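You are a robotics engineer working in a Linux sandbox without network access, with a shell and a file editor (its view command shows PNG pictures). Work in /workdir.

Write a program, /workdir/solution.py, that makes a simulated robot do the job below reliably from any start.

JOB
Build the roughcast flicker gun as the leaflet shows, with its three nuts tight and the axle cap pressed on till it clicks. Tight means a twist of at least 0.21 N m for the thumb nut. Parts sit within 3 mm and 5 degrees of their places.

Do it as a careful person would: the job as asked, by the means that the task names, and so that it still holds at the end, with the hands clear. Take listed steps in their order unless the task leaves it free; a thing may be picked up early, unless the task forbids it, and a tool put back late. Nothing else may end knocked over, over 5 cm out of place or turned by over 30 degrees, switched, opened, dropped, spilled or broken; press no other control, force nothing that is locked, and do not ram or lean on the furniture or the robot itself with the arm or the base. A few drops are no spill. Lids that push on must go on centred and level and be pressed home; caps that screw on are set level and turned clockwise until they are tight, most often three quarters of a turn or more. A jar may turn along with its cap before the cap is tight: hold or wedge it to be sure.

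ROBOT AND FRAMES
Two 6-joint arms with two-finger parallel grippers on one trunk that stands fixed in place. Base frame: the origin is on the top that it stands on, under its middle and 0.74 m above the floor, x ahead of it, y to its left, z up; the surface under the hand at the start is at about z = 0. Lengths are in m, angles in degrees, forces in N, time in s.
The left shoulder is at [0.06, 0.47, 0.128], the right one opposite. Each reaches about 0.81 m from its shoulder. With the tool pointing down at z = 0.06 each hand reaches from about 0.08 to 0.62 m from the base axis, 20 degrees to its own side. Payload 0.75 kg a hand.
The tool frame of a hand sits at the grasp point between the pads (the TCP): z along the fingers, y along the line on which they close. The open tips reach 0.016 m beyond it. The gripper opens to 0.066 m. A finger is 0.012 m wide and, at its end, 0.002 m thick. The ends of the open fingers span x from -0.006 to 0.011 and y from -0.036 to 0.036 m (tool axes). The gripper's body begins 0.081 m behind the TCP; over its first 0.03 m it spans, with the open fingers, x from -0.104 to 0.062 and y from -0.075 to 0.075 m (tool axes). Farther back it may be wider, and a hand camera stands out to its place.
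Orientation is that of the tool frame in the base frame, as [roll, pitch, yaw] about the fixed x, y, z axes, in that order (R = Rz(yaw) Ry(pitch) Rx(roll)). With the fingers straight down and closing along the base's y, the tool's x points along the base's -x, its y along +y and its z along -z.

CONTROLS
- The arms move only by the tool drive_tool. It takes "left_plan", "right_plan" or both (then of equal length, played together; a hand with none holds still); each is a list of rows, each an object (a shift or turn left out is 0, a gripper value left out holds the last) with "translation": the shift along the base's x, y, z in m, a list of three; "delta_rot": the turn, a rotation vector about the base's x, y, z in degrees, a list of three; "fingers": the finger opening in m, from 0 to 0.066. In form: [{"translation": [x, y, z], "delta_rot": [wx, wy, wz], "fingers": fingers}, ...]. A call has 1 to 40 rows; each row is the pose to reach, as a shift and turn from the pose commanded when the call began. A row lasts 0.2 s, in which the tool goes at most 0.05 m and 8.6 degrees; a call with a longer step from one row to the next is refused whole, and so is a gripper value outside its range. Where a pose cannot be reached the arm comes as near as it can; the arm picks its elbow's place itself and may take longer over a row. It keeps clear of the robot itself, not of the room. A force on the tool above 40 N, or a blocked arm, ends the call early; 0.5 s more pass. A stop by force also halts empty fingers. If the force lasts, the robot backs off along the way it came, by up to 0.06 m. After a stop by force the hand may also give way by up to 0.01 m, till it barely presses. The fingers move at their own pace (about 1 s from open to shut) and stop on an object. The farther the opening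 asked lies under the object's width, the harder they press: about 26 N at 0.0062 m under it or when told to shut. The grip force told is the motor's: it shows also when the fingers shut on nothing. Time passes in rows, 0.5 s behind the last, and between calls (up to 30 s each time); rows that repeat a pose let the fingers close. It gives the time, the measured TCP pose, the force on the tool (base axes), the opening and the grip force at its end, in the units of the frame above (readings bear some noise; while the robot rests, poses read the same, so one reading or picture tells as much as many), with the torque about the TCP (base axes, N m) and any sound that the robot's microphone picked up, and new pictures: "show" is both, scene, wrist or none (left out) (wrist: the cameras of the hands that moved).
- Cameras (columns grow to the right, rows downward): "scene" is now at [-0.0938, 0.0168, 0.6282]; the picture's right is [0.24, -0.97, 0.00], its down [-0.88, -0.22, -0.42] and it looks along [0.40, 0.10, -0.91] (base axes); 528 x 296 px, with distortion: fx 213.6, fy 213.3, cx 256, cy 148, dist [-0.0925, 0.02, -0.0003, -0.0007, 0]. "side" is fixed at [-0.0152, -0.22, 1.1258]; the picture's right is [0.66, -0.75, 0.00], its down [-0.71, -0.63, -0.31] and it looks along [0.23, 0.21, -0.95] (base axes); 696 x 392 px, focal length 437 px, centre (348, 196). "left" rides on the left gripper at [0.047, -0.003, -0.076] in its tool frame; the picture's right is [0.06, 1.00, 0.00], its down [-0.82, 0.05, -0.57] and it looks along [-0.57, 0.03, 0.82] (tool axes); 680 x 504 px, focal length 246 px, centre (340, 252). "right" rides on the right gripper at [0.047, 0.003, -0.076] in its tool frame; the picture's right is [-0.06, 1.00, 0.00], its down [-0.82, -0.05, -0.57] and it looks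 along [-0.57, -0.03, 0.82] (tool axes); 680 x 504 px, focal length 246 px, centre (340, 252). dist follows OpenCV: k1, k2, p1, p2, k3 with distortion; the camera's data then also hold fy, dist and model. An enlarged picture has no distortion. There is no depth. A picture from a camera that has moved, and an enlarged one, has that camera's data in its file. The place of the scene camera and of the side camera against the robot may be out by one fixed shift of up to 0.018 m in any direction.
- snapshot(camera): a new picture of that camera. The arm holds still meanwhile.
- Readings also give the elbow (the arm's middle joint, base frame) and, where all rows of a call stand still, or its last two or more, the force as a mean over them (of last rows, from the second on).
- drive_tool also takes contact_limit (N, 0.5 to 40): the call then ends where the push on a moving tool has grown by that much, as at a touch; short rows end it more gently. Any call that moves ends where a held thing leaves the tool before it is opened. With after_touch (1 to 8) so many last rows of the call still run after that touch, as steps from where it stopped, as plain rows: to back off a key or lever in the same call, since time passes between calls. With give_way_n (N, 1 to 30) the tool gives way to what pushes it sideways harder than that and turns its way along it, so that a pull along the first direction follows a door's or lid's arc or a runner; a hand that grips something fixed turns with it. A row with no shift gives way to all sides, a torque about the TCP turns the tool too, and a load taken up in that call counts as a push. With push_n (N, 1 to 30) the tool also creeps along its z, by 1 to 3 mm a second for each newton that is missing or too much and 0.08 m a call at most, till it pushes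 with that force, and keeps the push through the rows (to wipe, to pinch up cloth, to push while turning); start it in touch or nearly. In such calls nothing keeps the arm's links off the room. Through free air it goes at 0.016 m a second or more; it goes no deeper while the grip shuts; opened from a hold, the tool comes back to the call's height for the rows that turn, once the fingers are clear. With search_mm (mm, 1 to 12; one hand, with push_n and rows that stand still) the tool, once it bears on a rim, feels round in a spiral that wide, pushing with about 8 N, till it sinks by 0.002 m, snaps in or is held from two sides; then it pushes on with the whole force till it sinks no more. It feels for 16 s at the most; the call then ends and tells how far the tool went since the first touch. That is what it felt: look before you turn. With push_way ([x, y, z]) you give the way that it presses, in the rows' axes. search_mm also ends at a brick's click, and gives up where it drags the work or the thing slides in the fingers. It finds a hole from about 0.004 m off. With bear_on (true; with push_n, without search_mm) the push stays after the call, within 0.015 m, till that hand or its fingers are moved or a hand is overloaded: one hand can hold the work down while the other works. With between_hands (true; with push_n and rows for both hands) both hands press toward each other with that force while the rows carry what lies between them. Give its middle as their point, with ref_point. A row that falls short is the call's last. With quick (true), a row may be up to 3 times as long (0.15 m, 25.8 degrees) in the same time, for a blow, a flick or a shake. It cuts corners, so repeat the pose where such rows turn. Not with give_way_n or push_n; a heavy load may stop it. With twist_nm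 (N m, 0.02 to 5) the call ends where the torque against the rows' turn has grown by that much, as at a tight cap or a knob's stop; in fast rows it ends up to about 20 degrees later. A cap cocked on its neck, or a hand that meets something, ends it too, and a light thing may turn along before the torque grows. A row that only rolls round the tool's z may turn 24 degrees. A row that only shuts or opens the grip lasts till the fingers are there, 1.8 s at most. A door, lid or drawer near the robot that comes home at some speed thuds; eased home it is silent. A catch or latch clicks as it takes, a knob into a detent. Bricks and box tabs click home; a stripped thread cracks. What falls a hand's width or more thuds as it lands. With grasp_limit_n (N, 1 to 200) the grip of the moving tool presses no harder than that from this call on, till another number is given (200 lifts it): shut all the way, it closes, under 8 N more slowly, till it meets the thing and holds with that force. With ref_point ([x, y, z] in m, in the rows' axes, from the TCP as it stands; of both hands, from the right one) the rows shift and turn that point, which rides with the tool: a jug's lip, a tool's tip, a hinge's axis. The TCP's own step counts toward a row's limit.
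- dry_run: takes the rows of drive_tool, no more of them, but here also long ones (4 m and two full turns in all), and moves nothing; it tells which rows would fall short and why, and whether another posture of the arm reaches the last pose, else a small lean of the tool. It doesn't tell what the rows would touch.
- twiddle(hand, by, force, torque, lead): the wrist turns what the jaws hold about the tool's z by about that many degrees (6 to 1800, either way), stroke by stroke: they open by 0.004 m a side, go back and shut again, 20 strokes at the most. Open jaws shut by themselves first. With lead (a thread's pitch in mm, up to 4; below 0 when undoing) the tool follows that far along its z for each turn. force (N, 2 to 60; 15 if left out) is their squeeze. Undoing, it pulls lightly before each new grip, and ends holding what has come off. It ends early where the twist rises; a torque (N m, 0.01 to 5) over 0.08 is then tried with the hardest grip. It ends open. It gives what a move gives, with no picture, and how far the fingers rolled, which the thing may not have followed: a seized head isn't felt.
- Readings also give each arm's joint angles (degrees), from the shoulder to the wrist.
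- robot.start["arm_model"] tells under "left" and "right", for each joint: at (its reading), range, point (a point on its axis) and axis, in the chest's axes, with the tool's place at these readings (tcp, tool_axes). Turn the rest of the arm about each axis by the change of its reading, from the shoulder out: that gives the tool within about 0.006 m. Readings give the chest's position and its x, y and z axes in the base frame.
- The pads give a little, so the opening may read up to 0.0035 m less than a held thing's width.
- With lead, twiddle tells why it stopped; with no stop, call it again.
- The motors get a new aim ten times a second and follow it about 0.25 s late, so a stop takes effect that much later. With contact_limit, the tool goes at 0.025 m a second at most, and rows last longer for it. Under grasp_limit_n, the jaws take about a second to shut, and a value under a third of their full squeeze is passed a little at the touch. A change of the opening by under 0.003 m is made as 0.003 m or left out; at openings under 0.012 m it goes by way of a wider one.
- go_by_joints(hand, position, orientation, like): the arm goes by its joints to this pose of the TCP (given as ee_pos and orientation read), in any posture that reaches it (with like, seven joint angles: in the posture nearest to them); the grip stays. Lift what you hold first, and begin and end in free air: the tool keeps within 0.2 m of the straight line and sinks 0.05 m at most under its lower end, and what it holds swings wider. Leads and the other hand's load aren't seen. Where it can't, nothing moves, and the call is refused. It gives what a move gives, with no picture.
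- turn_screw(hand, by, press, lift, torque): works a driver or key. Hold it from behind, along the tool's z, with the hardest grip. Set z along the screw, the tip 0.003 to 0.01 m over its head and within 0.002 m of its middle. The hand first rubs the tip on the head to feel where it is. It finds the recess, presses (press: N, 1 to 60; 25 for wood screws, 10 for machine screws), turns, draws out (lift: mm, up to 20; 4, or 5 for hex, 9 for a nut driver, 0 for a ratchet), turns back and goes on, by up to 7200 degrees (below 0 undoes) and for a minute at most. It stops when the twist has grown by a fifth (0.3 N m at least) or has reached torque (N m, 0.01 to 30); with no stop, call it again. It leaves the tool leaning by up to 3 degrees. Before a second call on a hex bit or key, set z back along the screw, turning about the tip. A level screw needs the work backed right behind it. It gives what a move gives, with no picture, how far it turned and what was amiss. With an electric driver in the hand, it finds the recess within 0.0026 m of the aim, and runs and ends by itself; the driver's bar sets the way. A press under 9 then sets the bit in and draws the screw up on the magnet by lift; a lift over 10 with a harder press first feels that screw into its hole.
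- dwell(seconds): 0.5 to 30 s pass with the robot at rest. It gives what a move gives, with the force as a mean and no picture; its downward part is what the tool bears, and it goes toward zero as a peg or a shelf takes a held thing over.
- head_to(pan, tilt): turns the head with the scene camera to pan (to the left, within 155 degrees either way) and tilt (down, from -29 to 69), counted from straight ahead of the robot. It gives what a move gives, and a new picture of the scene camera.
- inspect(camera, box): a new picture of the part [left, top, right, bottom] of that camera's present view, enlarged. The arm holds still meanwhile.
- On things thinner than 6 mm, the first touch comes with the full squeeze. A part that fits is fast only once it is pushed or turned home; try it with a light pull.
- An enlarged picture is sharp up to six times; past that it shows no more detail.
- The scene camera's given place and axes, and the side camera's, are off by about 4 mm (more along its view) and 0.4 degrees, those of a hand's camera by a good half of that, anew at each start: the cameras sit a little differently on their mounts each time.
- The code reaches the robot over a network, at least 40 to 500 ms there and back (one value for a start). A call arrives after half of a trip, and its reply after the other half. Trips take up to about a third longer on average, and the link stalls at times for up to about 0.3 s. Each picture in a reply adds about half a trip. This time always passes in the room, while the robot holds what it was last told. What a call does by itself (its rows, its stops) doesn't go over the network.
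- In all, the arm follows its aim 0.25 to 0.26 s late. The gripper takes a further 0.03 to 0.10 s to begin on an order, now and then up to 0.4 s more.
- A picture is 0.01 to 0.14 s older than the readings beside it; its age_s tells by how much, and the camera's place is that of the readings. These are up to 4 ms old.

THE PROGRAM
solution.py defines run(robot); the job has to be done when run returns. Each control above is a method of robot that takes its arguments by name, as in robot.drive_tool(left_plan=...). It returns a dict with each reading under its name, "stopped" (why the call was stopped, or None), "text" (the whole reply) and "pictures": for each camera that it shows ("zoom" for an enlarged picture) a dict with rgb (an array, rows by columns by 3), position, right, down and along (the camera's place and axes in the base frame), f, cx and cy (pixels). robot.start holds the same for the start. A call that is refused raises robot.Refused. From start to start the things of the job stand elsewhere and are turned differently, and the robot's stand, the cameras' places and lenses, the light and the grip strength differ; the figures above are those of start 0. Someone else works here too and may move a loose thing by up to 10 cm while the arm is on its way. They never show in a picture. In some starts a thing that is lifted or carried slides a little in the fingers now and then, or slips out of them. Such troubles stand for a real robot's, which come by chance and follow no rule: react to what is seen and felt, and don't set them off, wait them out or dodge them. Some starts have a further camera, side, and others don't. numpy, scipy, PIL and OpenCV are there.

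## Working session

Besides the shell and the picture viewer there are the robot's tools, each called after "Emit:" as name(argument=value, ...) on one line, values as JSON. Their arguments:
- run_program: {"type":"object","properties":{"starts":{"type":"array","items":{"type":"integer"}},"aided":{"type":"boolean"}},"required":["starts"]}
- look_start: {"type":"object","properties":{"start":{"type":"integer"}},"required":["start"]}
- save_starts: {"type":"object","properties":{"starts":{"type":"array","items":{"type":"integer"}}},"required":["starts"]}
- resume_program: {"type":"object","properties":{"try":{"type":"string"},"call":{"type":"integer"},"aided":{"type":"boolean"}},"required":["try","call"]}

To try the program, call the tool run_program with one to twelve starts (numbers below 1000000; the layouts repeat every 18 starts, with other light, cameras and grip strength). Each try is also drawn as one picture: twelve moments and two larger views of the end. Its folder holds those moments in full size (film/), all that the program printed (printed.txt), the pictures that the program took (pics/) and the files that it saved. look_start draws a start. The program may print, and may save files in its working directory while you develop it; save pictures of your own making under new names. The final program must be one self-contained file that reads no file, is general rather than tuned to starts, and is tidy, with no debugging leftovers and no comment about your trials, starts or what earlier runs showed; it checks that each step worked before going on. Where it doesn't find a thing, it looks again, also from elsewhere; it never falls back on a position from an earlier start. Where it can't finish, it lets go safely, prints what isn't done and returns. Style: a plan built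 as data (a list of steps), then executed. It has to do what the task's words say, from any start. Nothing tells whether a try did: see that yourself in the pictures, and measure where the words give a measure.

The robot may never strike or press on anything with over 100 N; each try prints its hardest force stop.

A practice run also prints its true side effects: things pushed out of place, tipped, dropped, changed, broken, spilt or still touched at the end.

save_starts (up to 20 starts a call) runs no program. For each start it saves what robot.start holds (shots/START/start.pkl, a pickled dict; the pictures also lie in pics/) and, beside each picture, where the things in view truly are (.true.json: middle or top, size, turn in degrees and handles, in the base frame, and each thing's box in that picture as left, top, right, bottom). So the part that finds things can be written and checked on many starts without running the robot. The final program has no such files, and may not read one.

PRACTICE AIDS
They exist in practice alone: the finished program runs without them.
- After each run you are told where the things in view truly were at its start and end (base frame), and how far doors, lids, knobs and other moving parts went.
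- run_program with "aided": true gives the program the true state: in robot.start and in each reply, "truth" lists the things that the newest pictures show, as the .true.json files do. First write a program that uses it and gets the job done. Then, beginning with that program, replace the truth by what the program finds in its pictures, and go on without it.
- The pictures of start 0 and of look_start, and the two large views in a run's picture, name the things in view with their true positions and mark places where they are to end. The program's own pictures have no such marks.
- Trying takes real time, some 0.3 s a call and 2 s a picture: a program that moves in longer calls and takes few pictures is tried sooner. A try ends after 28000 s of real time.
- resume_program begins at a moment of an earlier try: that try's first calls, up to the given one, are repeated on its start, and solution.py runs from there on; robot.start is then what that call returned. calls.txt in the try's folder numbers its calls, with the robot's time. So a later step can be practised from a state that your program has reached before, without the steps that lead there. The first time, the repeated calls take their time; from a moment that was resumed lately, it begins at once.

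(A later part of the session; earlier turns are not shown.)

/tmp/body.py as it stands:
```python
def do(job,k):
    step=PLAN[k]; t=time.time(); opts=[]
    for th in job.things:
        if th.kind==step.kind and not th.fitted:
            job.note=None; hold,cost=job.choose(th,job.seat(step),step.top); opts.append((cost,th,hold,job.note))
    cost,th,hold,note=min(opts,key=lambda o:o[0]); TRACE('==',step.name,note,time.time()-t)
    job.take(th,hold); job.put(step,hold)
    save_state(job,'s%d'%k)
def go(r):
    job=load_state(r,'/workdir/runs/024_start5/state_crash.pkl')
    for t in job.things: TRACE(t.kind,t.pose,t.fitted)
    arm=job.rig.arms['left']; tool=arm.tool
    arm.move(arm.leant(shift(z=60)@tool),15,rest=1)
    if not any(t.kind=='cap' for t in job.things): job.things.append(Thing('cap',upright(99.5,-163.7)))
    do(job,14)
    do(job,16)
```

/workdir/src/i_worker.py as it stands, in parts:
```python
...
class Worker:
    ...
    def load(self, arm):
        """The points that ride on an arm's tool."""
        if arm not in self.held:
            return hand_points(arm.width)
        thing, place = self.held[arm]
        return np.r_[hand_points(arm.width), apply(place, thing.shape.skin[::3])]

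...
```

```bash
cd /workdir && cat src/j_job.py; cat dev/logger.py dev/full.py dev/build.py
```

```text
# ---------------------------------------------------------------- the job

TIGHT, ATTEMPTS = 0.3, 6


class Job(Worker):
    """The actions that the steps of the plan name."""

    def __init__(self, robot):
        super().__init__(robot)
        self.whim, self.clicked = 0.0, False

    def do(self, step):
        for attempt in range(ATTEMPTS):
            try:
                self.whim = 1.5 * max(attempt - 1, 0)
                if attempt and self.bench.all('fitted'):
                    self.free_hands()
                    self.look_around()
                return getattr(self, step.action)(step)
            except Trouble as trouble:
                print('%s: %s' % (step.name, trouble))
                TRACE('TROUBLE', step.name, trouble)
                if isinstance(trouble, Lost):
                    self.forget_held()
        raise Trouble('it failed %d times' % ATTEMPTS)

    def forget_held(self):
        for arm in list(self.held):
            self.bench.things.remove(self.held.pop(arm)[0])

    def get_ready(self, step):
        view = self.rig.prepare()
        self.bench.walls = find_walls(view)
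        survey(view, self.bench.things, STANDS)
        if not self.bench.all('fitted'):
            raise Trouble('the frame is not to be seen')

    def stage(self, step):
        """Moves a part aside now if the gun would be in the way of taking it when its turn comes."""
        turn_of = next(k for k, s in enumerate(PLAN) if s.kind == step.kind and s.action == 'mount')
        later = self.bench.ahead([s for s in PLAN[:turn_of] if s.action == 'mount'])
        for thing in self.bench.all('loose', step.kind):
            hold = later.choose(thing, later.seat(PLAN[turn_of]), PLAN[turn_of].top)
            if not hold or hold.cost > 5:
                self.bring(thing, PLAN[turn_of], later, hold.cost if hold else np.inf)

    def bring(self, thing, step, later, limit):
        way = self.bench.detour(thing, step, later, limit, self.whim)
        TRACE('detour', thing.kind, limit, way and (way[0].arm.side, way[0].cost, way[1]))
        if way:
            self.take(way[0])
            self.put_down(way[0].arm, way[1])

    def pick(self, step):
        """Takes a part for a step; one that no single hold brings to its seat is first put somewhere handier."""
        def best_hold():
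            holds = [self.bench.choose(t, self.bench.seat(step), step.top, self.whim) for t in self.bench.all('loose', step.kind)]
            return min(filter(None, holds), key=lambda hold: hold.cost, default=None)

        if not self.bench.all('loose', step.kind):
            self.search(step.kind)
        hold = best_hold()
        if not hold or hold.cost > 7 + self.whim:
            self.bring(hold.thing if hold else self.bench.all('loose', step.kind)[0], step, self.bench, hold.cost if hold else np.inf)
            hold = best_hold()
        if not hold:
            raise Trouble('there is no way to take it')
        TRACE('==', step.name, hold.arm.side, hold.cost, hold.thing.pose, hold.grip, hold.spin, hold.drop)
        self.take(hold)
        return hold

    def find_guide(self, arm, step, hover, shunned):
        """Looks at the held part, and at the tip that it is to go over from a place where nothing hides that."""
        thing, place = self.held[arm]
        if step.guide is None:
            self.travel(arm, hover)
            self.inspect_held(arm)
            return True
        if step.guide == 'shaft':
            guide, spot, doubt = self.bench.all('fitted', 'shaft')[0], (0, 0, SHAFT_TOP - BASE_TOP), (1.5, 1.5, 0.5, 0.3, 0.3, 4)
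        elif step.guide == 'frame':
            guide, spot, doubt = self.bench.frame, (*step.at, step.mouths[0]), (2, 2, 0.5, 0.1, 0.1, 1)
        else:
            guide = Thing(step.guide, self.bench.frame.pose @ shift(*step.at))
            spot, doubt = (0, 0, step.top), (1.5, 1.5, 0.5, 0.01, 0.01, 0.01)
        ring = apply(guide.pose, np.r_[circle(10, 0, n=8), circle(10, -12, n=8)] + spot)
        space, load, options = self.bench.space(arm), self.load(arm), []
        for radius, angle in itertools.product((0, 20, 35, 50, 70, 100), range(0, 360, 30)):
            tool = shift(*polar(radius, angle)) @ hover
            cost = strain(arm, [tool]) + radius / 25 + 5 * sum(norm((tool - other)[:3, 3]) < 30 for other in shunned)
            if cost < np.inf:
                seen = arm.glance(arm.flaws.solve(tool)).clear(ring, arm.jaws(tool) + [(thing.shape, tool @ place)], 25)
                options.append((cost - 12 * seen.mean(), tool))
        tool = next((T for _, T in sorted(options, key=lambda o: o[0]) if space.gap(arm.flaws.solve(T), load) > 10), hover)
        self.travel(arm, tool)
        shunned.append(tool)
        wide = arm.look()
        self.inspect_held(arm, wide)
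        found = self.sight(arm, guide, doubt, spot, wide)
        if found.likely and guide.kind == 'shaft':
            self.bench.shift_gun(shift(*apply(guide.pose, spot)), shift(*apply(found.pose, spot)))
            guide.pose = found.pose
        elif found.likely:
            self.bench.shift_gun(guide.pose @ shift(*spot), found.pose @ shift(*spot))
        return found.likely

    def enter(self, arm, mouth, wiggle, free):
        """Lowers the held part through a mouth; where it meets the rim, it wiggles, then comes again."""
        def at(z):
            return arm.flaws.solve(self.carry(arm, shift(z=z) @ mouth))

        def inside():
            TRACE('peck', untwist(inv(mouth) @ self.part(arm)), arm.force)
            return (self.part(arm) - mouth)[2, 3] < -3.5

        for _ in range(3):
            arm.play([at(13) - GATE] * free + [at(13), at(9), at(5)], free=free)
            TRACE('above', untwist(inv(mouth) @ self.part(arm)))
            arm.play([at(1), at(-3), at(-6)], free=False)
            if inside():
                return True
            arm.play([at(-7) + (0, 0, 0, 0, 0, wiggle * s) for s in (1, -1, 1, -1, 0)], free=False)
            if inside():
                return True
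            arm.play([at(4), at(14)], free=False)
        return False

    def lower(self, arm, seat, drop):
        """Lets the held part down its guide to a height over its seat; tells whether it got there."""
        for _ in range(3):
            reply = arm.move(self.carry(arm, shift(z=drop - 1) @ seat), 5, free=False, contact_limit=12)
            TRACE('down', untwist(inv(seat) @ self.part(arm)), arm.force, reply['stopped'])
            miss = (self.part(arm) - seat)[:3, 3]
            if miss[2] < drop + 4:
                return norm(miss[:2]) < 4
        return False

    def thread(self, step, hold):
        """Brings the held part over its guide and down it. Gives the seat."""
        arm, shunned = hold.arm, []
        for _ in range(5):
            self.locate_gun(arm)
            hover = self.carry(arm, shift(z=step.top + HOVER - step.seat) @ self.bench.seat(step, hold.spin))
            if not self.find_guide(arm, step, hover, shunned):
                continue
            seat = self.bench.seat(step, hold.spin)
            arm.move(self.carry(arm, shift(z=step.top + 12 - step.seat) @ seat), 15)
            if all(self.enter(arm, shift(z=mouth - step.seat) @ seat, step.wiggle, k == 0) for k, mouth in enumerate(step.mouths)):
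                seat = upright(*seat[:3, 3], yaw_of(self.bench.frame.pose) + hold.spin)
                if self.lower(arm, seat, hold.drop):
                    return seat
            arm.move(self.carry(arm, shift(z=step.top + HOVER - step.seat) @ seat), 10, free=False)
        raise Trouble('it does not go on')

    def mount(self, step):
        hold = self.pick(step)
        arm, thing = hold.arm, hold.thing
        seat = self.thread(step, hold)
        if step.kind == 'cap':
            self.push(arm, self.carry(arm, seat), 22)
        self.release(arm, seat, 'fitted')
        self.rise(arm)
        found = self.sight(arm, thing, (1, 1, 2, 0.5, 0.5, GRIPS[step.kind].play))
        TRACE('seated', step.name, apart(step.kind, seat, found.pose), found.merit)
        if found.sure:
            thing.pose = found.pose

    def push(self, arm, tool, depth):
        """Pushes the cap down from a pose of the tool, harder and harder, till it clicks."""
        self.rig.heard = ''
        for z in range(4, depth, 4):
            reply = arm.play([arm.flaws.solve(shift(z=-z) @ tool)], 3, free=False)
            TRACE('press', z, untwist(inv(tool) @ arm.tool), arm.force, self.rig.heard)
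            if self.clicked or reply['stopped']:
                break
            self.clicked = 'snap' in self.rig.heard or 'click' in self.rig.heard
        arm.move(tool, 8, free=False)

    def over(self, point, height):
        """The arm that stands most upright over a point of the gun, and its tool's pose that far above the point."""
        options = []
        for arm in self.arms:
            heading = np.degrees(np.arctan2(*(point - SHOULDER[arm.side])[1::-1]))
            tool = arm.leant(shift(*point) @ pointing(heading) @ shift(z=-height), height)
            options.append((180 - tilt_of(tool) + strain(arm, [tool]) + abs(arm.tool - tool)[:3, 3].max() / 200, arm, tool))
        return min(options, key=lambda o: o[0])[1:]

    def press(self, step):
        """Presses the cap with the shut fingertips, unless it has clicked already."""
        if self.clicked:
            return
        cap = self.bench.all('fitted', 'cap')[0]
        arm, tool = self.over(apply(cap.pose, (0, 0, cap.shape.high[2])), 16)
        tool = tool @ shift(x=-3)
        self.park(*(other for other in self.arms if other is not arm))
        self.travel(arm, arm.leant(shift(z=25) @ tool))
        arm.grip(0)
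        arm.move(shift(z=4) @ tool, 6, rest=1)
        self.push(arm, tool, 45)
        self.rise(arm)
        if not self.clicked:
            raise Trouble('no click was heard')

    def regrip(self, arm, nut, roll):
        """Takes a nut on its rod anew, with the wrist's axis through it and as upright as the reach allows."""
        arm.play([arm.goal], fingers=50, rest=1, free=False)
        arm.play([arm.goal - GATE], free=False)
        arm.regain()
        arm.roll(roll - GATE[5] - arm.goal[5])
        found = self.sight(arm, nut, (1.5, 1.5, 1.5, 0.2, 0.2, 7))
        if found.likely:
            self.bench.shift_gun(shift(*nut.pose[:3, 3]), shift(*found.pose[:3, 3]))
            nut.pose = upright(*found.pose[:3, 3], yaw_of(found.pose))
        posture = np.r_[arm.flaws.solve(self.nut_grip(arm, nut))[:5], roll]
        arm.play([posture - GATE, posture], rest=1, free=False)
        TRACE('regrip', arm.q - posture, arm.q, untwist(inv(arm.tool) @ nut.pose)[:3], 180 - tilt_of(arm.tool))
        arm.grip(0)
        if abs(arm.width - GRIPS['nut'].width) > 4.5:
            raise Trouble('the fingers did not close on the nut')

    @staticmethod
    def nut_grip(arm, nut):
        middle = apply(nut.pose, (0, 0, 9))
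        heading = np.degrees(np.arctan2(*(middle - SHOULDER[arm.side])[1::-1]))
        tool = arm.leant(shift(*middle) @ pointing(heading) @ shift(z=-9.5), 9.5)
        return tool @ shift(z=(tilt_of(tool) - 180) / 5)

    def screw(self, step):
        """Runs a nut down with whole strokes of the wrist, then tightens it by small steps."""
        rod_top = apply(self.bench.frame.pose, (*step.at, ROD_TOP))
        nut = min(self.bench.all('fitted', 'nut'), key=lambda t: norm(t.pose[:3, 3] - rod_top))
        arm, idle = self.over(rod_top, 0)[0], []
        self.park(*(other for other in self.arms if other is not arm))
        arm.grip(50)
        self.travel(arm, arm.leant(shift(z=45) @ self.nut_grip(arm, nut)))
        arm.move(self.nut_grip(arm, nut), 10, free=False)
        try:
            for _ in range(14):
                self.regrip(arm, nut, -165)
                near, start = nut.pose[2, 3] < step.seat + 2 * PITCH, arm.q[5]
                reply = arm.roll(165 - arm.goal[5], 8.5 if near else 23.5, twist_nm=0.15)
                nut.pose = nut.pose @ turn('z', start - arm.q[5])
                TRACE('stroke', arm.q[5], arm.torque, arm.width, arm.force, reply['stopped'])
                if not reply['stopped']:
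                    idle.append(arm.torque)
                elif near and self.tighten(arm, nut, np.median(idle or [0.1])):
                    return
        finally:
            arm.grip(50)
            self.rise(arm)
        raise Trouble('the nut does not get tight')

    def tighten(self, arm, nut, idle):
        self.regrip(arm, nut, -35)
        twists = []
        for _ in range(12):
            arm.roll(4)
            twists.append(arm.torque - idle)
            TRACE('tighten', arm.q[5], arm.torque, arm.width, arm.force)
            if twists[-1] > TIGHT:
                return True
        return np.median(sorted(twists)[-4:]) > TIGHT - 0.05

    def finish(self, step):
        self.park(*self.arms)

    def let_go(self):
        with contextlib.suppress(Trouble):
            self.free_hands()
        for arm in list(self.held):
            with contextlib.suppress(Trouble):
                arm.move(shift(z=-apply(arm.tool, self.load(arm))[:, 2].min()) @ arm.tool, 5, free=False, contact_limit=8)
                self.release(arm, self.part(arm), 'loose')
                self.rise(arm)


AXLE, ON_SHAFT, ON_ROD = (0, 0), ('shaft', AXLE_TOP, [SHAFT_TOP]), ('rod', ROD_TOP, [ROD_TOP])
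PLAN = [
    Step('calibrate and find the parts', 'get_ready'),
    Step('bring the crank within reach', 'stage', 'crank'),
    Step('square shaft', 'mount', 'shaft', AXLE, 4, 'frame', AXLE_TOP, [AXLE_TOP]),
    Step('first wheel', 'mount', 'wheel', AXLE, 7, *ON_SHAFT),
    Step('first spacer', 'mount', 'spacer', AXLE, 25, *ON_SHAFT),
    Step('second wheel', 'mount', 'wheel', AXLE, 37, *ON_SHAFT),
    Step('second spacer', 'mount', 'spacer', AXLE, 55, *ON_SHAFT),
    Step('third wheel', 'mount', 'wheel', AXLE, 67, *ON_SHAFT),
    Step('third spacer', 'mount', 'spacer', AXLE, 85, *ON_SHAFT),
    Step('fourth wheel', 'mount', 'wheel', AXLE, 97, *ON_SHAFT),
    Step('handle', 'mount', 'handle', ROD_A, 4, 'frame', ROD_TOP, [ROD_TOP]),
    Step('flicker bar', 'mount', 'bar', PIN_D, 4, 'frame', PIN_TOP + 20, [PIN_TOP]),
    Step('hood', 'mount', 'hood', AXLE, 4, None, AXLE_TOP, [ROD_TOP], wiggle=1.2),
    Step('upper plate', 'mount', 'plate', AXLE, 117, None, AXLE_TOP, [SHAFT_TOP, ROD_TOP], wiggle=2),
    Step('set on the first nut', 'mount', 'nut', ROD_A, 129, *ON_ROD),
    Step('tighten the first nut', 'screw', 'nut', ROD_A, 121),
    Step('set on the second nut', 'mount', 'nut', ROD_B, 129, *ON_ROD),
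    Step('tighten the second nut', 'screw', 'nut', ROD_B, 121),
    Step('set on the third nut', 'mount', 'nut', ROD_C, 129, *ON_ROD),
    Step('tighten the third nut', 'screw', 'nut', ROD_C, 121),
    Step('crank', 'mount', 'crank', AXLE, 143, *ON_SHAFT),
    Step('axle cap', 'mount', 'cap', AXLE, 160, 'axle', AXLE_TOP, [AXLE_TOP]),
    Step('press the cap home', 'press'),
    Step('take the hands away', 'finish'),
]


def run(robot):
    job = Job(robot)
    for k, step in enumerate(PLAN):
        try:
            job.do(step)
        except Exception as trouble:
            job.let_go()
            print('Stopped at "%s": %s. Not done: %s.' % (step.name, trouble, ', '.join(s.name for s in PLAN[k:])))
            return
    print('The flicker gun is built.')
import pickle,time,traceback,os
np.set_printoptions(precision=2,suppress=True,linewidth=200)
class Logged:
    def __init__(s,r): s._r=r; s.start=r.start; s.Refused=r.Refused; s.log=[]; s.tag=''; s.last=r.start
    def __getattr__(s,n):
        if n.startswith('_'): raise AttributeError(n)
        def f(**kw):
            t=time.time(); r=getattr(s._r,n)(**kw); s.log.append((n,s.tag,kw,{k:v for k,v in r.items() if k!='pictures'},time.time()-t))
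            if 'time_s' in r: s.last=r
            return r
        return f
    def save(s): pickle.dump(({k:v for k,v in s.start.items() if k!='pictures'},s.log),open('log.pkl','wb'))
DEV={'n':0,'base':0}
OUT=open('trace.txt','w')
def fmt(a):
    if isinstance(a,(float,np.floating)): return '%.2f'%a
    if isinstance(a,np.ndarray) and a.shape==(4,4): return '<%.1f %.1f %.1f y%.1f t%.1f>'%(*a[:3,3],yaw_of(a),tilt_of(a))
    if isinstance(a,tuple): return '('+' '.join(fmt(x) for x in a)+')'
    return str(a)
def pack(v): return (cv2.imencode('.jpg',v.rgb,[cv2.IMWRITE_JPEG_QUALITY,97,cv2.IMWRITE_JPEG_SAMPLING_FACTOR,cv2.IMWRITE_JPEG_SAMPLING_FACTOR_444])[1],v.pose,v.f,v.cx,v.cy)
def named(covers):
    names={id(v):k for k,v in SHAPES.items()}; names.update({id(FINGERS[0]):'f0',id(FINGERS[1]):'f1',id(STAND):'stand'})
    return [(names[id(s)],T) for s,T in covers]
def TRACE(what,*a):
    r=DEV['r']; head='%d %.0fs'%(len(r.log)+DEV['base'],r.last['time_s'])
    if what=='sight':
        thing,found,views,covers=a; DEV['n']+=1
        os.makedirs('sights',exist_ok=True)
        pickle.dump(dict(kind=thing.kind,guess=thing.pose,pose=found.pose,views=[pack(v) for v in views],covers=named(covers)),open('sights/%03d.pkl'%DEV['n'],'wb'))
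        print(head,'sight#%d'%DEV['n'],thing.kind,fmt(found.pose),'d',untwist(inv(thing.pose)@found.pose).round(1),'m %.2f/%.2f seen %.2f'%(found.score,found.firm,found.seen),file=OUT,flush=True)
    else: print(head,what,*[fmt(x) for x in a],file=OUT,flush=True)
survey0=survey
def survey(view,things,covers):
    before=[(t.kind,t.pose,t.state) for t in things]; old=list(things); DEV['n']+=1; os.makedirs('sights',exist_ok=True)
    pickle.dump(dict(view=pack(view),things=before,covers=named(covers)),open('sights/%03d_survey.pkl'%DEV['n'],'wb'))
    survey0(view,things,covers)
    TRACE('survey#%d'%DEV['n'],'gone',*[(t.kind,t.pose) for t in old if t not in things],'new',*[(t.kind,t.pose) for t in things if t not in old],'missing',[k for k,l in LOOKS.items() if sum(t.kind==k for t in things)<l.count])
def save_state(job,name):
    r=DEV['r']; rig=job.rig; call=len(r.log)+DEV['base']; b=job.bench
    d=dict(call=call,head=rig.head_flaw,lens=rig.lens,walls=b.walls,things=[{k:v for k,v in t.__dict__.items() if k!='shape'} for t in b.things],
        arms={s:dict({k:v for k,v in a.__dict__.items() if k not in('rig','flaws')},values=a.flaws.values) for s,a in rig.arms.items()},
        held={a.side:(b.things.index(t),p) for a,(t,p) in job.held.items()},start={'pictures':{k:dict(v,rgb=np.zeros_like(v['rgb'])) for k,v in r.start['pictures'].items()}},
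        job={k:v for k,v in job.__dict__.items() if k not in('rig','bench','arms','held')})
    import gzip
    pickle.dump(d,gzip.open('state_%s.pkl'%name,'wb',1)); TRACE('STATE',name,call)
def load_state(r,path):
    import gzip
    d=pickle.load(gzip.open(path,'rb')); DEV['base']=d['call']
    now=r.start; r.start=dict(now,pictures=d['start']['pictures'])
    job=Job.__new__(Job); job.__dict__.update(d['job']); rig=job.rig=Rig.__new__(Rig); rig.robot=r; rig.heard=''; rig.lens=d['lens']; rig.head_flaw=d['head']; rig.arms={}
    for s,v in d['arms'].items():
        a=Arm.__new__(Arm); a.flaws=Flaws(s,v.pop('values')); a.__dict__.update(v); a.rig=rig; rig.arms[s]=a
    job.arms=list(rig.arms.values()); job.bench=Bench(job.arms,[],d['walls'])
    for v in d['things']: t=Thing(v['kind'],v['pose']); t.__dict__.update(v); job.bench.things.append(t)
    job.held={rig.arms[s]:(job.bench.things[i],p) for s,(i,p) in d['held'].items()}
    if 'time_s' not in r.last: r.last=dict(time_s=0)
    DEV['job']=job
    return job
def steps(job,first=0,last=99):
    DEV['job']=job
    for k in range(first,min(last+1,len(PLAN))):
        DEV['k']=k; job.do(PLAN[k]); save_state(job,'s%d'%k); DEV['r'].save()
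    print('DONE')
def run(robot):
    r=DEV['r']=Logged(robot); t=time.time()
    try: go(r)
    except Exception as e:
        print('step',DEV.get('k'),repr(e)); traceback.print_exc(file=OUT)
        if 'job' in DEV: save_state(DEV['job'],'crash')
    finally: r.save(); OUT.flush(); print('wall %.0f cpu %.0f calls %d'%(time.time()-t,time.process_time(),len(r.log)))
def go(r): steps(Job(r))
# python3 dev/build.py body.py : library + dev logger + test body -> solution.py
import sys,glob
src='\n\n'.join(open(f).read().rstrip('\n')+'\n' for f in sorted(glob.glob('/workdir/src/*.py')))
if len(sys.argv)>1:
    src+='\n\n'+open('/workdir/dev/logger.py').read()+'\n'+open(sys.argv[1]).read()
open('/workdir/solution.py','w').write(src)
compile(src,'solution.py','exec')
```

```bash
cd /workdir && cat dev/show.py dev/look.py dev/lg.py dev/tr.py dev/dry.py; cat /tmp/t6.py; ls runs | tail -20; ls runs/029_start22
```

```text
# python3 dev/show.py run cols scale n[:view] ... : overlays of logged sights -> /tmp/m.png
exec(open('/workdir/dev/look.py').read())
ims=[]
for a in sys.argv[4:]:
    n,*k=a.split(':'); d=sight(sys.argv[1],int(n))
    for v in ([d['views'][int(k[0])]] if k else d['views']):
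        ims.append(overlay(v,[(d['shape'],d['pose'])],d['covers'],gap=9)); cv2.putText(ims[-1],a,(5,25),0,0.8,(255,255,0),2)
sheet(ims,int(sys.argv[2]),scale=float(sys.argv[3]))
# dev helpers: load sources, start-2 views, overlays
import sys,glob,pickle,time
sys.path.insert(0,'/workdir/dev')
for f in sorted(glob.glob('/workdir/src/*.py')): exec(compile(open(f).read(),f,'exec'))
from mont import mont
np.set_printoptions(precision=2,suppress=True,linewidth=200)
def gam(im,g=0.7): return (255*(im/255.)**g).astype(np.uint8)
def overlay(view,things,covers=(),g=0.7,crop=False,gap=5,out=None):
    im=gam(view.rgb,g).copy(); allp=[]
    k=1
    for sh,T in things:
        P,D=view.contour(sh,T,list(covers)+[t for t in things if t[1] is not T],gap)
        if len(P): allp.append(view.project(apply(T,P)))
    if crop and allp:
        a=np.concatenate(allp); x0,y0=np.maximum(a.min(0)-25,0).astype(int); x1,y1=(a.max(0)+25).astype(int)
        im=im[y0:y1,x0:x1]; k=min(680/im.shape[1],504/im.shape[0]); im=cv2.resize(im,None,fx=k,fy=k,interpolation=cv2.INTER_CUBIC)
        allp=[(p-(x0,y0)+.5)*k-.5 for p in allp]
    cols=[(0,255,0),(255,0,255),(0,255,255),(255,255,0),(255,60,60)]
    for i,p in enumerate(allp):
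        for u in p: cv2.circle(im,(int(u[0]*16),int(u[1]*16)),13,cols[i%5],-1,cv2.LINE_AA,4)
    return im
def old_views():
    V=pickle.load(open('/workdir/dev/views2.pkl','rb')); o={}
    for k,v in V.items():
        T=np.eye(4); T[:3,:3]=v['R']; T[:3,3]=v['t']*1000
        o[k]=View(v['rgb'],T,v['f'],v['cx'],v['cy']); o[k].src=v
    return o
def rect(v,T,half,res,grid=10,g=0.6):
    n=int(2*half/res); a=(np.arange(n)+.5)*res-half
    P=apply(T,np.stack(list(np.meshgrid(a,-a))+[np.zeros((n,n))],-1))
    uv=v.project(P).astype(np.float32)
    im=gam(cv2.remap(v.rgb,uv[...,0],uv[...,1],cv2.INTER_CUBIC),g)
    if grid:
        gg=im.copy()
        for s in np.arange(-int(half/grid),int(half/grid)+1):
            i=int((s*grid+half)/res); col=(255,0,0) if s==0 else (0,255,0)
            cv2.line(gg,(i,0),(i,n),col); cv2.line(gg,(0,i),(n,i),col)
        im=cv2.addWeighted(im,0.7,gg,0.3,0)
    return im
def TRACE(*a): pass
def sight(run,n):
    d=pickle.load(open(glob.glob('/workdir/runs/%s*/sights/%03d.pkl'%(run,n))[0],'rb'))
    S=dict(SHAPES,tip=SHAPES['rod'],f0=FINGERS[0],f1=FINGERS[1])
    d['views']=[View(cv2.imdecode(b,1),*r) for b,*r in d['views']]; d['covers']=[(S[k],T) for k,T in d['covers']]; d['shape']=S[d['kind']]
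    return d
def sheet(ims,cols=2,out='/tmp/m.png',scale=1):
    ims=[cv2.copyMakeBorder(cv2.resize(i,None,fx=min(680/i.shape[1],504/i.shape[0]),fy=min(680/i.shape[1],504/i.shape[0])),0,504,0,680,0)[:504,:680] for i in ims]
    while len(ims)%cols: ims.append(0*ims[0])
    m=np.vstack([np.hstack(ims[i:i+cols]) for i in range(0,len(ims),cols)])
    cv2.imwrite(out,cv2.resize(m,None,fx=scale,fy=scale,interpolation=cv2.INTER_AREA)[...,::-1])
# python3 dev/lg.py run_folder a b : the calls a..b of a try
import pickle,sys,numpy as np
np.set_printoptions(precision=1,suppress=True,linewidth=200)
st,log=pickle.load(open(sys.argv[1]+'/log.pkl','rb')); base=int(sys.argv[4]) if len(sys.argv)>4 else 0
for k in range(int(sys.argv[2]),int(sys.argv[3])+1):
    n,tag,kw,r,t=log[k-1-base]; side='left' if 'left_plan' in kw or 'left' in (kw.get('hand'),kw.get('camera')) else 'right'
    rows=kw.get(side+'_plan',[]); o={a:b for a,b in kw.items() if a not in(side+'_plan','box','hand','position','orientation','like')}
    print(k,n,side[0],len(rows),'f=%s'%rows[0].get('fingers') if rows else '',o or '',*([np.array(r[side+'_ee_pos'])*1000,'w %.1f'%(r[side+'_width']*1000),'F',r[side+'_finger_force'],r[side+'_contact_force'],r.get('heard') or '',(r['stopped'] or '')[:60]] if side+'_ee_pos' in r else []))
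# python3 dev/tr.py folder name [min change]: when a thing truly moved
import pickle,sys,numpy as np
st,log=pickle.load(open(sys.argv[1]+'/log.pkl','rb')); last=None; lim=float(sys.argv[3]) if len(sys.argv)>3 else 2; out=[]
for k,l in enumerate(log):
    for t in l[3].get('truth') or []:
        if sys.argv[2] in t['name']:
            a=np.r_[np.array(t['centre'])*1000,t['yaw']]
            if last is None or abs(a-last).max()>=lim: out.append('%d:(%.0f %.0f %.0f y%.0f)'%(k+1,*a)); last=a
print(*out)
# kinematic stand-in for the robot: planning only
exec(open('/workdir/dev/look.py').read())
exec(open('/workdir/dev/logger.py').read().replace("OUT=open('trace.txt','w')","OUT=sys.stdout").replace('def TRACE','def TRACE0').replace('def survey(','def survey1('))
class Fake:
    start={}; last={'time_s':0}; log=[]
def offline(path):
    r=Fake(); job=load_state(r,path); return job
def dry():
    def play(self,path,*a,fingers=None,**k):
        for q in path:
            if np.isnan(q).any(): raise Trouble('unreachable')
            if not ((q>JOINT_LOW)&(q<JOINT_HIGH)).all(): raise Trouble('limits %s'%q)
        if fingers: self.width=fingers
        self.q=self.goal=q; return {'stopped':None}
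    def grip(self,width,**k): self.width=width if width>0 else GRIPS[DEV['kind']].width-1
    def roll(self,angle,*a,**k):
        self.q=self.goal=self.goal+(0,0,0,0,0,angle); self.torque=0.1+0.4*(angle==4)
        return {'stopped':'twist_nm' in k}
    Arm.play=play; Arm.regain=lambda s:None; Arm.grip=grip; Arm.look=lambda s,p=None:1; Arm.roll=roll
    def sight(s,arm,thing,*a,**k):
        s.covers(arm); DEV['kind']=thing.kind if thing.kind in GRIPS else DEV.get('kind')
        if thing.kind=='nut' and thing.state=='fitted': thing.pose[2,3]=121
        return Fit(thing.pose,1,1,1,np.zeros(6))
    Worker.sight=sight; Worker.locate_gun=lambda *a:None; Worker.look_around=lambda s:None
exec(open('/workdir/dev/sets.py').read())
dry()
def TRACE(w,*a):
    if w=='==': out.append('%s%s%.1f'%(a[0].split()[-1][:2],a[1][0].upper(),a[2]))
    if w in('detour','search'): out.append(fmt(('detour',)+a))
    if w=='press': job.rig.heard='snap' if DEV['kind']=='cap' and job.held=={} else ''
for st in map(int,sys.argv[1:]):
    j,o,ts=scene(st); out=[]; t0=time.time()
    job=Job.__new__(Job); job.rig=Rig.__new__(Rig); job.rig.arms=j.rig.arms; job.arms=list(j.rig.arms.values()); job.held={}; job.whim=0; job.clicked=False
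    job.rig.robot=Fake(); job.rig.robot.start={'pictures':{s:dict(rgb=np.zeros((504,680,3),np.uint8),f=246,cx=340,cy=252) for s in SHOULDER}}
    for a in job.arms: a.rig=job.rig; a.q=a.goal=job.rig.rest(a.side); a.width=66
    t=tints(o) if 0 else None
    things=[Thing(*x) for x in pickle.load(open('/tmp/things%d.pkl'%st,'rb'))]
    for u in seeded(ts):
        if not any(t.kind==u.kind and norm((t.pose-u.pose)[:2,3])<70 for t in things) and sum(t.kind==u.kind for t in things)<LOOKS[u.kind].count: things.append(u)
    d=pickle.load(open(folder(st)+'/state_cal.pkl','rb')); job.rig.lens=d['lens']; job.rig.head_flaw=d['head']
    Arm.overview=lambda s:None
    def survey(v,things,c):
        out.append('S'); 
        if out.count('S')==3: things.append(Thing('cap',upright(500,-300)))
    job.bench=Bench(job.arms,things,(760,700))
    try:
        for step in PLAN[1:]:
            t=time.time(); job.do(step)
            if time.time()-t>8: out.append('[%.0fs]'%(time.time()-t))
    except Trouble as e: out.append('FAILED %s'%e)
    print(st,'%.0fs'%(time.time()-t0),*out,flush=True)
027_start20
027_start21
027_start22
027_start24
027_start26
027_start27
027_start28
027_start29
027_start30
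027_start31
028_start32
028_start33
028_start34
028_start35
029_start18
029_start19
029_start20
029_start21
029_start22
029_start23
calls.txt
film
film.png
log.pkl
pics
printed.txt
sights
solution.py
state_crash.pkl
state_s0.pkl
state_s1.pkl
state_s10.pkl
state_s11.pkl
state_s12.pkl
state_s13.pkl
state_s14.pkl
state_s15.pkl
state_s16.pkl
state_s17.pkl
state_s18.pkl
state_s19.pkl
state_s2.pkl
state_s20.pkl
state_s3.pkl
state_s4.pkl
state_s5.pkl
state_s6.pkl
state_s7.pkl
state_s8.pkl
state_s9.pkl
trace.txt
```

```bash
cd /workdir && grep -n "crank" runs/029_start18/trace.txt runs/029_start20/trace.txt runs/029_start23/trace.txt runs/029_start21/trace.txt | grep -v survey | cut -c1-220 | head -40; grep -n "cap" runs/029_start22/trace.txt | cut -c1-900 | head
```

```text
runs/029_start18/trace.txt:408:844 1210s == crank left 5.04 <440.0 40.2 0.0 y-86.9 t0.0> <-1.0 1.0 24.6 y-45.0 t160.0> 0 0.00
runs/029_start18/trace.txt:409:849 1223s sight#133 crank <440.6 41.4 4.3 y-86.0 t0.9> d [-1.1  0.6  4.3  0.6  0.6  0.9] m 0.56/0.52 seen 0.83
runs/029_start18/trace.txt:412:854 1230s TROUBLE crank the fingers did not close on the crank
runs/029_start18/trace.txt:414:867 1238s == crank left 4.15 <440.6 41.4 4.3 y-86.0 t0.9> <-1.0 1.0 24.6 y-45.0 t160.0> 0 0.00
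runs/029_start18/trace.txt:415:871 1249s sight#135 crank <454.9 26.8 4.8 y-92.9 t0.9> d [15.6 13.3  0.5  0.2 -0.1 -6.9] m 0.63/0.57 seen 0.61
runs/029_start18/trace.txt:416:871 1249s TROUBLE crank the crank has moved
runs/029_start18/trace.txt:418:884 1258s == crank right 5.30 <454.9 26.8 4.8 y-92.9 t0.9> <3.3 -0.0 24.6 y180.0 t150.0> 0 0.00
runs/029_start18/trace.txt:419:888 1267s sight#137 crank <452.9 23.5 3.2 y-92.8 t0.4> d [ 3.5 -1.9 -1.5 -0.5 -0.2  0.1] m 0.64/0.62 seen 0.75
runs/029_start18/trace.txt:422:894 1273s sight#138 crank <452.2 23.1 49.7 y-93.5 t0.8> d [-2.2  1.7 -1.6 -0.1  0.8 -0.6] m 0.61/0.51 seen 0.81
runs/029_start18/trace.txt:425:898 1277s sight#140 crank <340.8 38.0 194.1 y-71.0 t0.6> d [-0.1  0.1  0.1  0.1  0.1 -0.1] m 0.56/0.49 seen 0.80
runs/029_start18/trace.txt:431:907 1287s sight#142 crank <297.1 61.7 148.0 y-72.3 t4.7> d [ 0.1 -0.3  5.   0.2  4.7  0.6] m 0.68/0.63 seen 0.68
runs/029_start18/trace.txt:432:907 1287s seated crank (3.11 4.66) 1.31
runs/029_start20/trace.txt:494:917 1469s detour crank 8.47 (left 5.42 <160.0 -40.0 0.0 y-88.9 t0.0>)
runs/029_start20/trace.txt:495:922 1488s sight#162 crank <483.0 97.0 4.9 y-83.5 t0.6> d [6.2 6.3 4.8 0.4 0.5 0.8] m 0.67/0.61 seen 0.98
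runs/029_start20/trace.txt:496:922 1488s TROUBLE crank the crank has moved
runs/029_start20/trace.txt:498:935 1492s == crank left 4.55 <483.0 97.0 4.9 y-83.5 t0.6> <-1.0 1.0 24.6 y-45.0 t160.0> 0 0.00
runs/029_start20/trace.txt:499:939 1501s sight#164 crank <483.9 98.1 5.3 y-83.3 t1.0> d [-1.   1.   0.4  0.4  0.1  0.2] m 0.66/0.57 seen 0.98
runs/029_start20/trace.txt:502:944 1509s TROUBLE crank the fingers did not close on the crank
runs/029_start20/trace.txt:504:957 1512s == crank left 5.43 <483.9 98.1 5.3 y-83.3 t1.0> <-1.0 1.0 24.6 y-45.0 t160.0> 0 0.00
runs/029_start20/trace.txt:505:961 1523s sight#166 crank <483.3 99.5 5.1 y-83.3 t1.2> d [-1.4 -0.4 -0.2  0.   0.2 -0. ] m 0.62/0.56 seen 1.03
runs/029_start20/trace.txt:508:966 1530s TROUBLE crank the fingers did not close on the crank
runs/029_start20/trace.txt:510:979 1534s == crank left 5.94 <483.3 99.5 5.1 y-83.3 t1.2> <-1.0 1.0 24.6 y-45.0 t160.0> 0 0.00
runs/029_start20/trace.txt:511:983 1543s sight#168 crank <484.1 100.2 5.5 y-83.4 t1.4> d [-0.6  0.8  0.4  0.1  0.2 -0. ] m 0.65/0.56 seen 0.99
runs/029_start20/trace.txt:514:988 1551s TROUBLE crank the fingers did not close on the crank
runs/029_start20/trace.txt:516:1001 1554s == crank left 7.95 <484.1 100.2 5.5 y-83.4 t1.4> <-1.0 1.0 24.6 y-45.0 t160.0> 0 0.00
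runs/029_start20/trace.txt:517:1005 1564s sight#170 crank <484.3 100.0 6.0 y-83.3 t1.4> d [ 0.2  0.2  0.6 -0.1  0.1  0. ] m 0.65/0.58 seen 0.98
runs/029_start20/trace.txt:520:1010 1572s TROUBLE crank the fingers did not close on the crank
runs/029_start20/trace.txt:522:1023 1574s == crank left 8.88 <484.3 100.0 6.0 y-83.3 t1.4> <-1.0 1.0 24.6 y-45.0 t160.0> 0 0.00
runs/029_start20/trace.txt:523:1027 1584s sight#172 crank <484.1 100.5 6.2 y-82.9 t1.5> d [-0.6 -0.1  0.1 -0.1  0.2  0.4] m 0.62/0.56 seen 0.40
runs/029_start20/trace.txt:526:1032 1591s TROUBLE crank the fingers did not close on the crank
runs/029_start23/trace.txt:3:66 98s detour crank inf (left 2.72 <160.0 -40.0 0.0 y-130.0 t0.0>)
runs/029_start23/trace.txt:4:71 137s sight#2 crank <514.4 16.1 5.6 y-85.8 t0.7> d [40.7 12.1  5.6  0.1  0.7  3.3] m 0.38/0.06 seen 0.43
runs/029_start23/trace.txt:5:71 137s TROUBLE bring the crank within reach the crank is not where it was
runs/029_start23/trace.txt:373:761 1104s == crank left 3.59 <486.8 115.0 0.0 y-91.4 t0.0> <-1.0 1.0 24.6 y-45.0 t160.0> 0 0.00
runs/029_start23/trace.txt:374:766 1116s sight#124 crank <486.6 116.0 4.2 y-90.7 t1.4> d [-1.  -0.2  4.2  1.1  0.9  0.7] m 0.58/0.51 seen 0.88
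runs/029_start23/trace.txt:377:772 1122s sight#125 crank <484.4 115.8 54.9 y-88.8 t0.6> d [-0.4 -1.4 -1.  -0.8 -0.6  1.4] m 0.61/0.58 seen 0.41
runs/029_start23/trace.txt:380:776 1126s sight#127 crank <355.4 42.4 193.0 y-85.4 t0.3> d [-0.1 -0.2 -0.3  0.  -0.1  0.1] m 0.64/0.59 seen 0.42
runs/029_start23/trace.txt:386:785 1133s sight#129 crank <356.6 40.6 147.4 y-83.3 t2.6> d [-0.1  0.5  4.4  0.7  2.5  1.8] m 0.57/0.43 seen 0.48
runs/029_start23/trace.txt:387:785 1133s seated crank (3.41 2.61) 1.00
runs/029_start21/trace.txt:3:66 111s detour crank inf (left 0.94 <160.0 0.0 0.0 y-39.9 t0.0>)
1:66 114s survey#1 gone new (leaflet <535.6 -6.2 0.0 y0.3 t0.0>) (frame <339.8 33.4 -0.0 y-92.7 t0.0>) (plate <434.5 283.7 -0.0 y-89.8 t0.0>) (hood <427.1 -228.2 -0.1 y-85.9 t0.1>) (rack <378.4 457.7 -0.0 y-89.7 t0.1>) (crank <490.7 -25.1 0.0 y-95.9 t0.0>) (wheel <203.4 356.8 0.0 y55.4 t0.0>) (wheel <174.5 -276.2 0.0 y-4.5 t0.0>) (wheel <264.9 217.8 0.0 y0.7 t0.0>) (wheel <246.8 -153.5 0.0 y2.2 t0.0>) (spacer <286.8 -313.7 0.0 y-0.0 t0.0>) (shaft <313.6 458.0 14.0 y0.3 t0.0>) (handle <572.5 291.4 0.0 y-0.0 t0.0>) (bar <378.8 458.6 14.0 y0.0 t0.0>) (nut <155.7 33.8 0.0 y3.5 t0.0>) (nut <176.7 91.7 0.0 y0.5 t0.0>) (nut <157.2 -41.5 -0.0 y-2.8 t0.0>) (cap <571.9 -339.6 -0.0 y0.0 t0.0>) missing ['spacer']
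474:907 1437s detour cap inf None
475:907 1437s TROUBLE axle cap there is no way to take it
477:920 1474s detour cap inf None
478:920 1474s TROUBLE axle cap there is no way to take it
480:931 1474s detour cap inf None
481:931 1474s TROUBLE axle cap there is no way to take it
483:942 1474s detour cap inf None
484:942 1474s TROUBLE axle cap there is no way to take it
486:953 1474s detour cap inf None
```

```bash
cd /workdir && python3 dev/show.py 029_start20 2 1 162 164 && python3 - <<'E'
import pickle,numpy as np
for s in (20,22,18,23):
    st,log=pickle.load(open('/workdir/runs/029_start%d/log.pkl'%s,'rb'))
    print(s,[(t['name'],np.round(np.array(t['centre'])*1000,1).tolist(),t['yaw'],t.get('size')) for t in st['truth'] if 'crank' in t['name'] or 'cap' in t['name']])
E
python3 dev/tr.py runs/029_start20 crank; python3 dev/tr.py runs/029_start18 crank;  python3 dev/tr.py runs/029_start23 crank
```

```text
20 [('crank', [481.0, 72.0, 25.0], -83.0, [0.091, 0.029, 0.05])]
22 [('crank', [485.0, -55.0, 25.0], -95.0, [0.091, 0.029, 0.05])]
18 [('crank', [439.0, 8.0, 25.0], -86.0, [0.091, 0.029, 0.05])]
23 [('crank', [498.0, 23.0, 25.0], -88.0, [0.091, 0.029, 0.05])]
1:(481 72 25 y-83)
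1:(439 8 25 y-86) 853:(449 -5 25 y-92) 854:(450 -7 25 y-93) 892:(449 -9 73 y-93) 896:(349 8 218 y-71) 900:(306 31 203 y-71) 901:(306 32 189 y-71) 902:(305 33 178 y-71) 903:(304 32 168 y-72)
1:(498 23 25 y-88) 69:(483 81 25 y-91) 770:(482 81 77 y-89) 774:(355 8 215 y-86) 778:(355 8 204 y-87) 779:(357 8 191 y-87) 780:(356 8 174 y-87) 781:(357 8 168 y-86) 782:(356 6 167 y-86)
```

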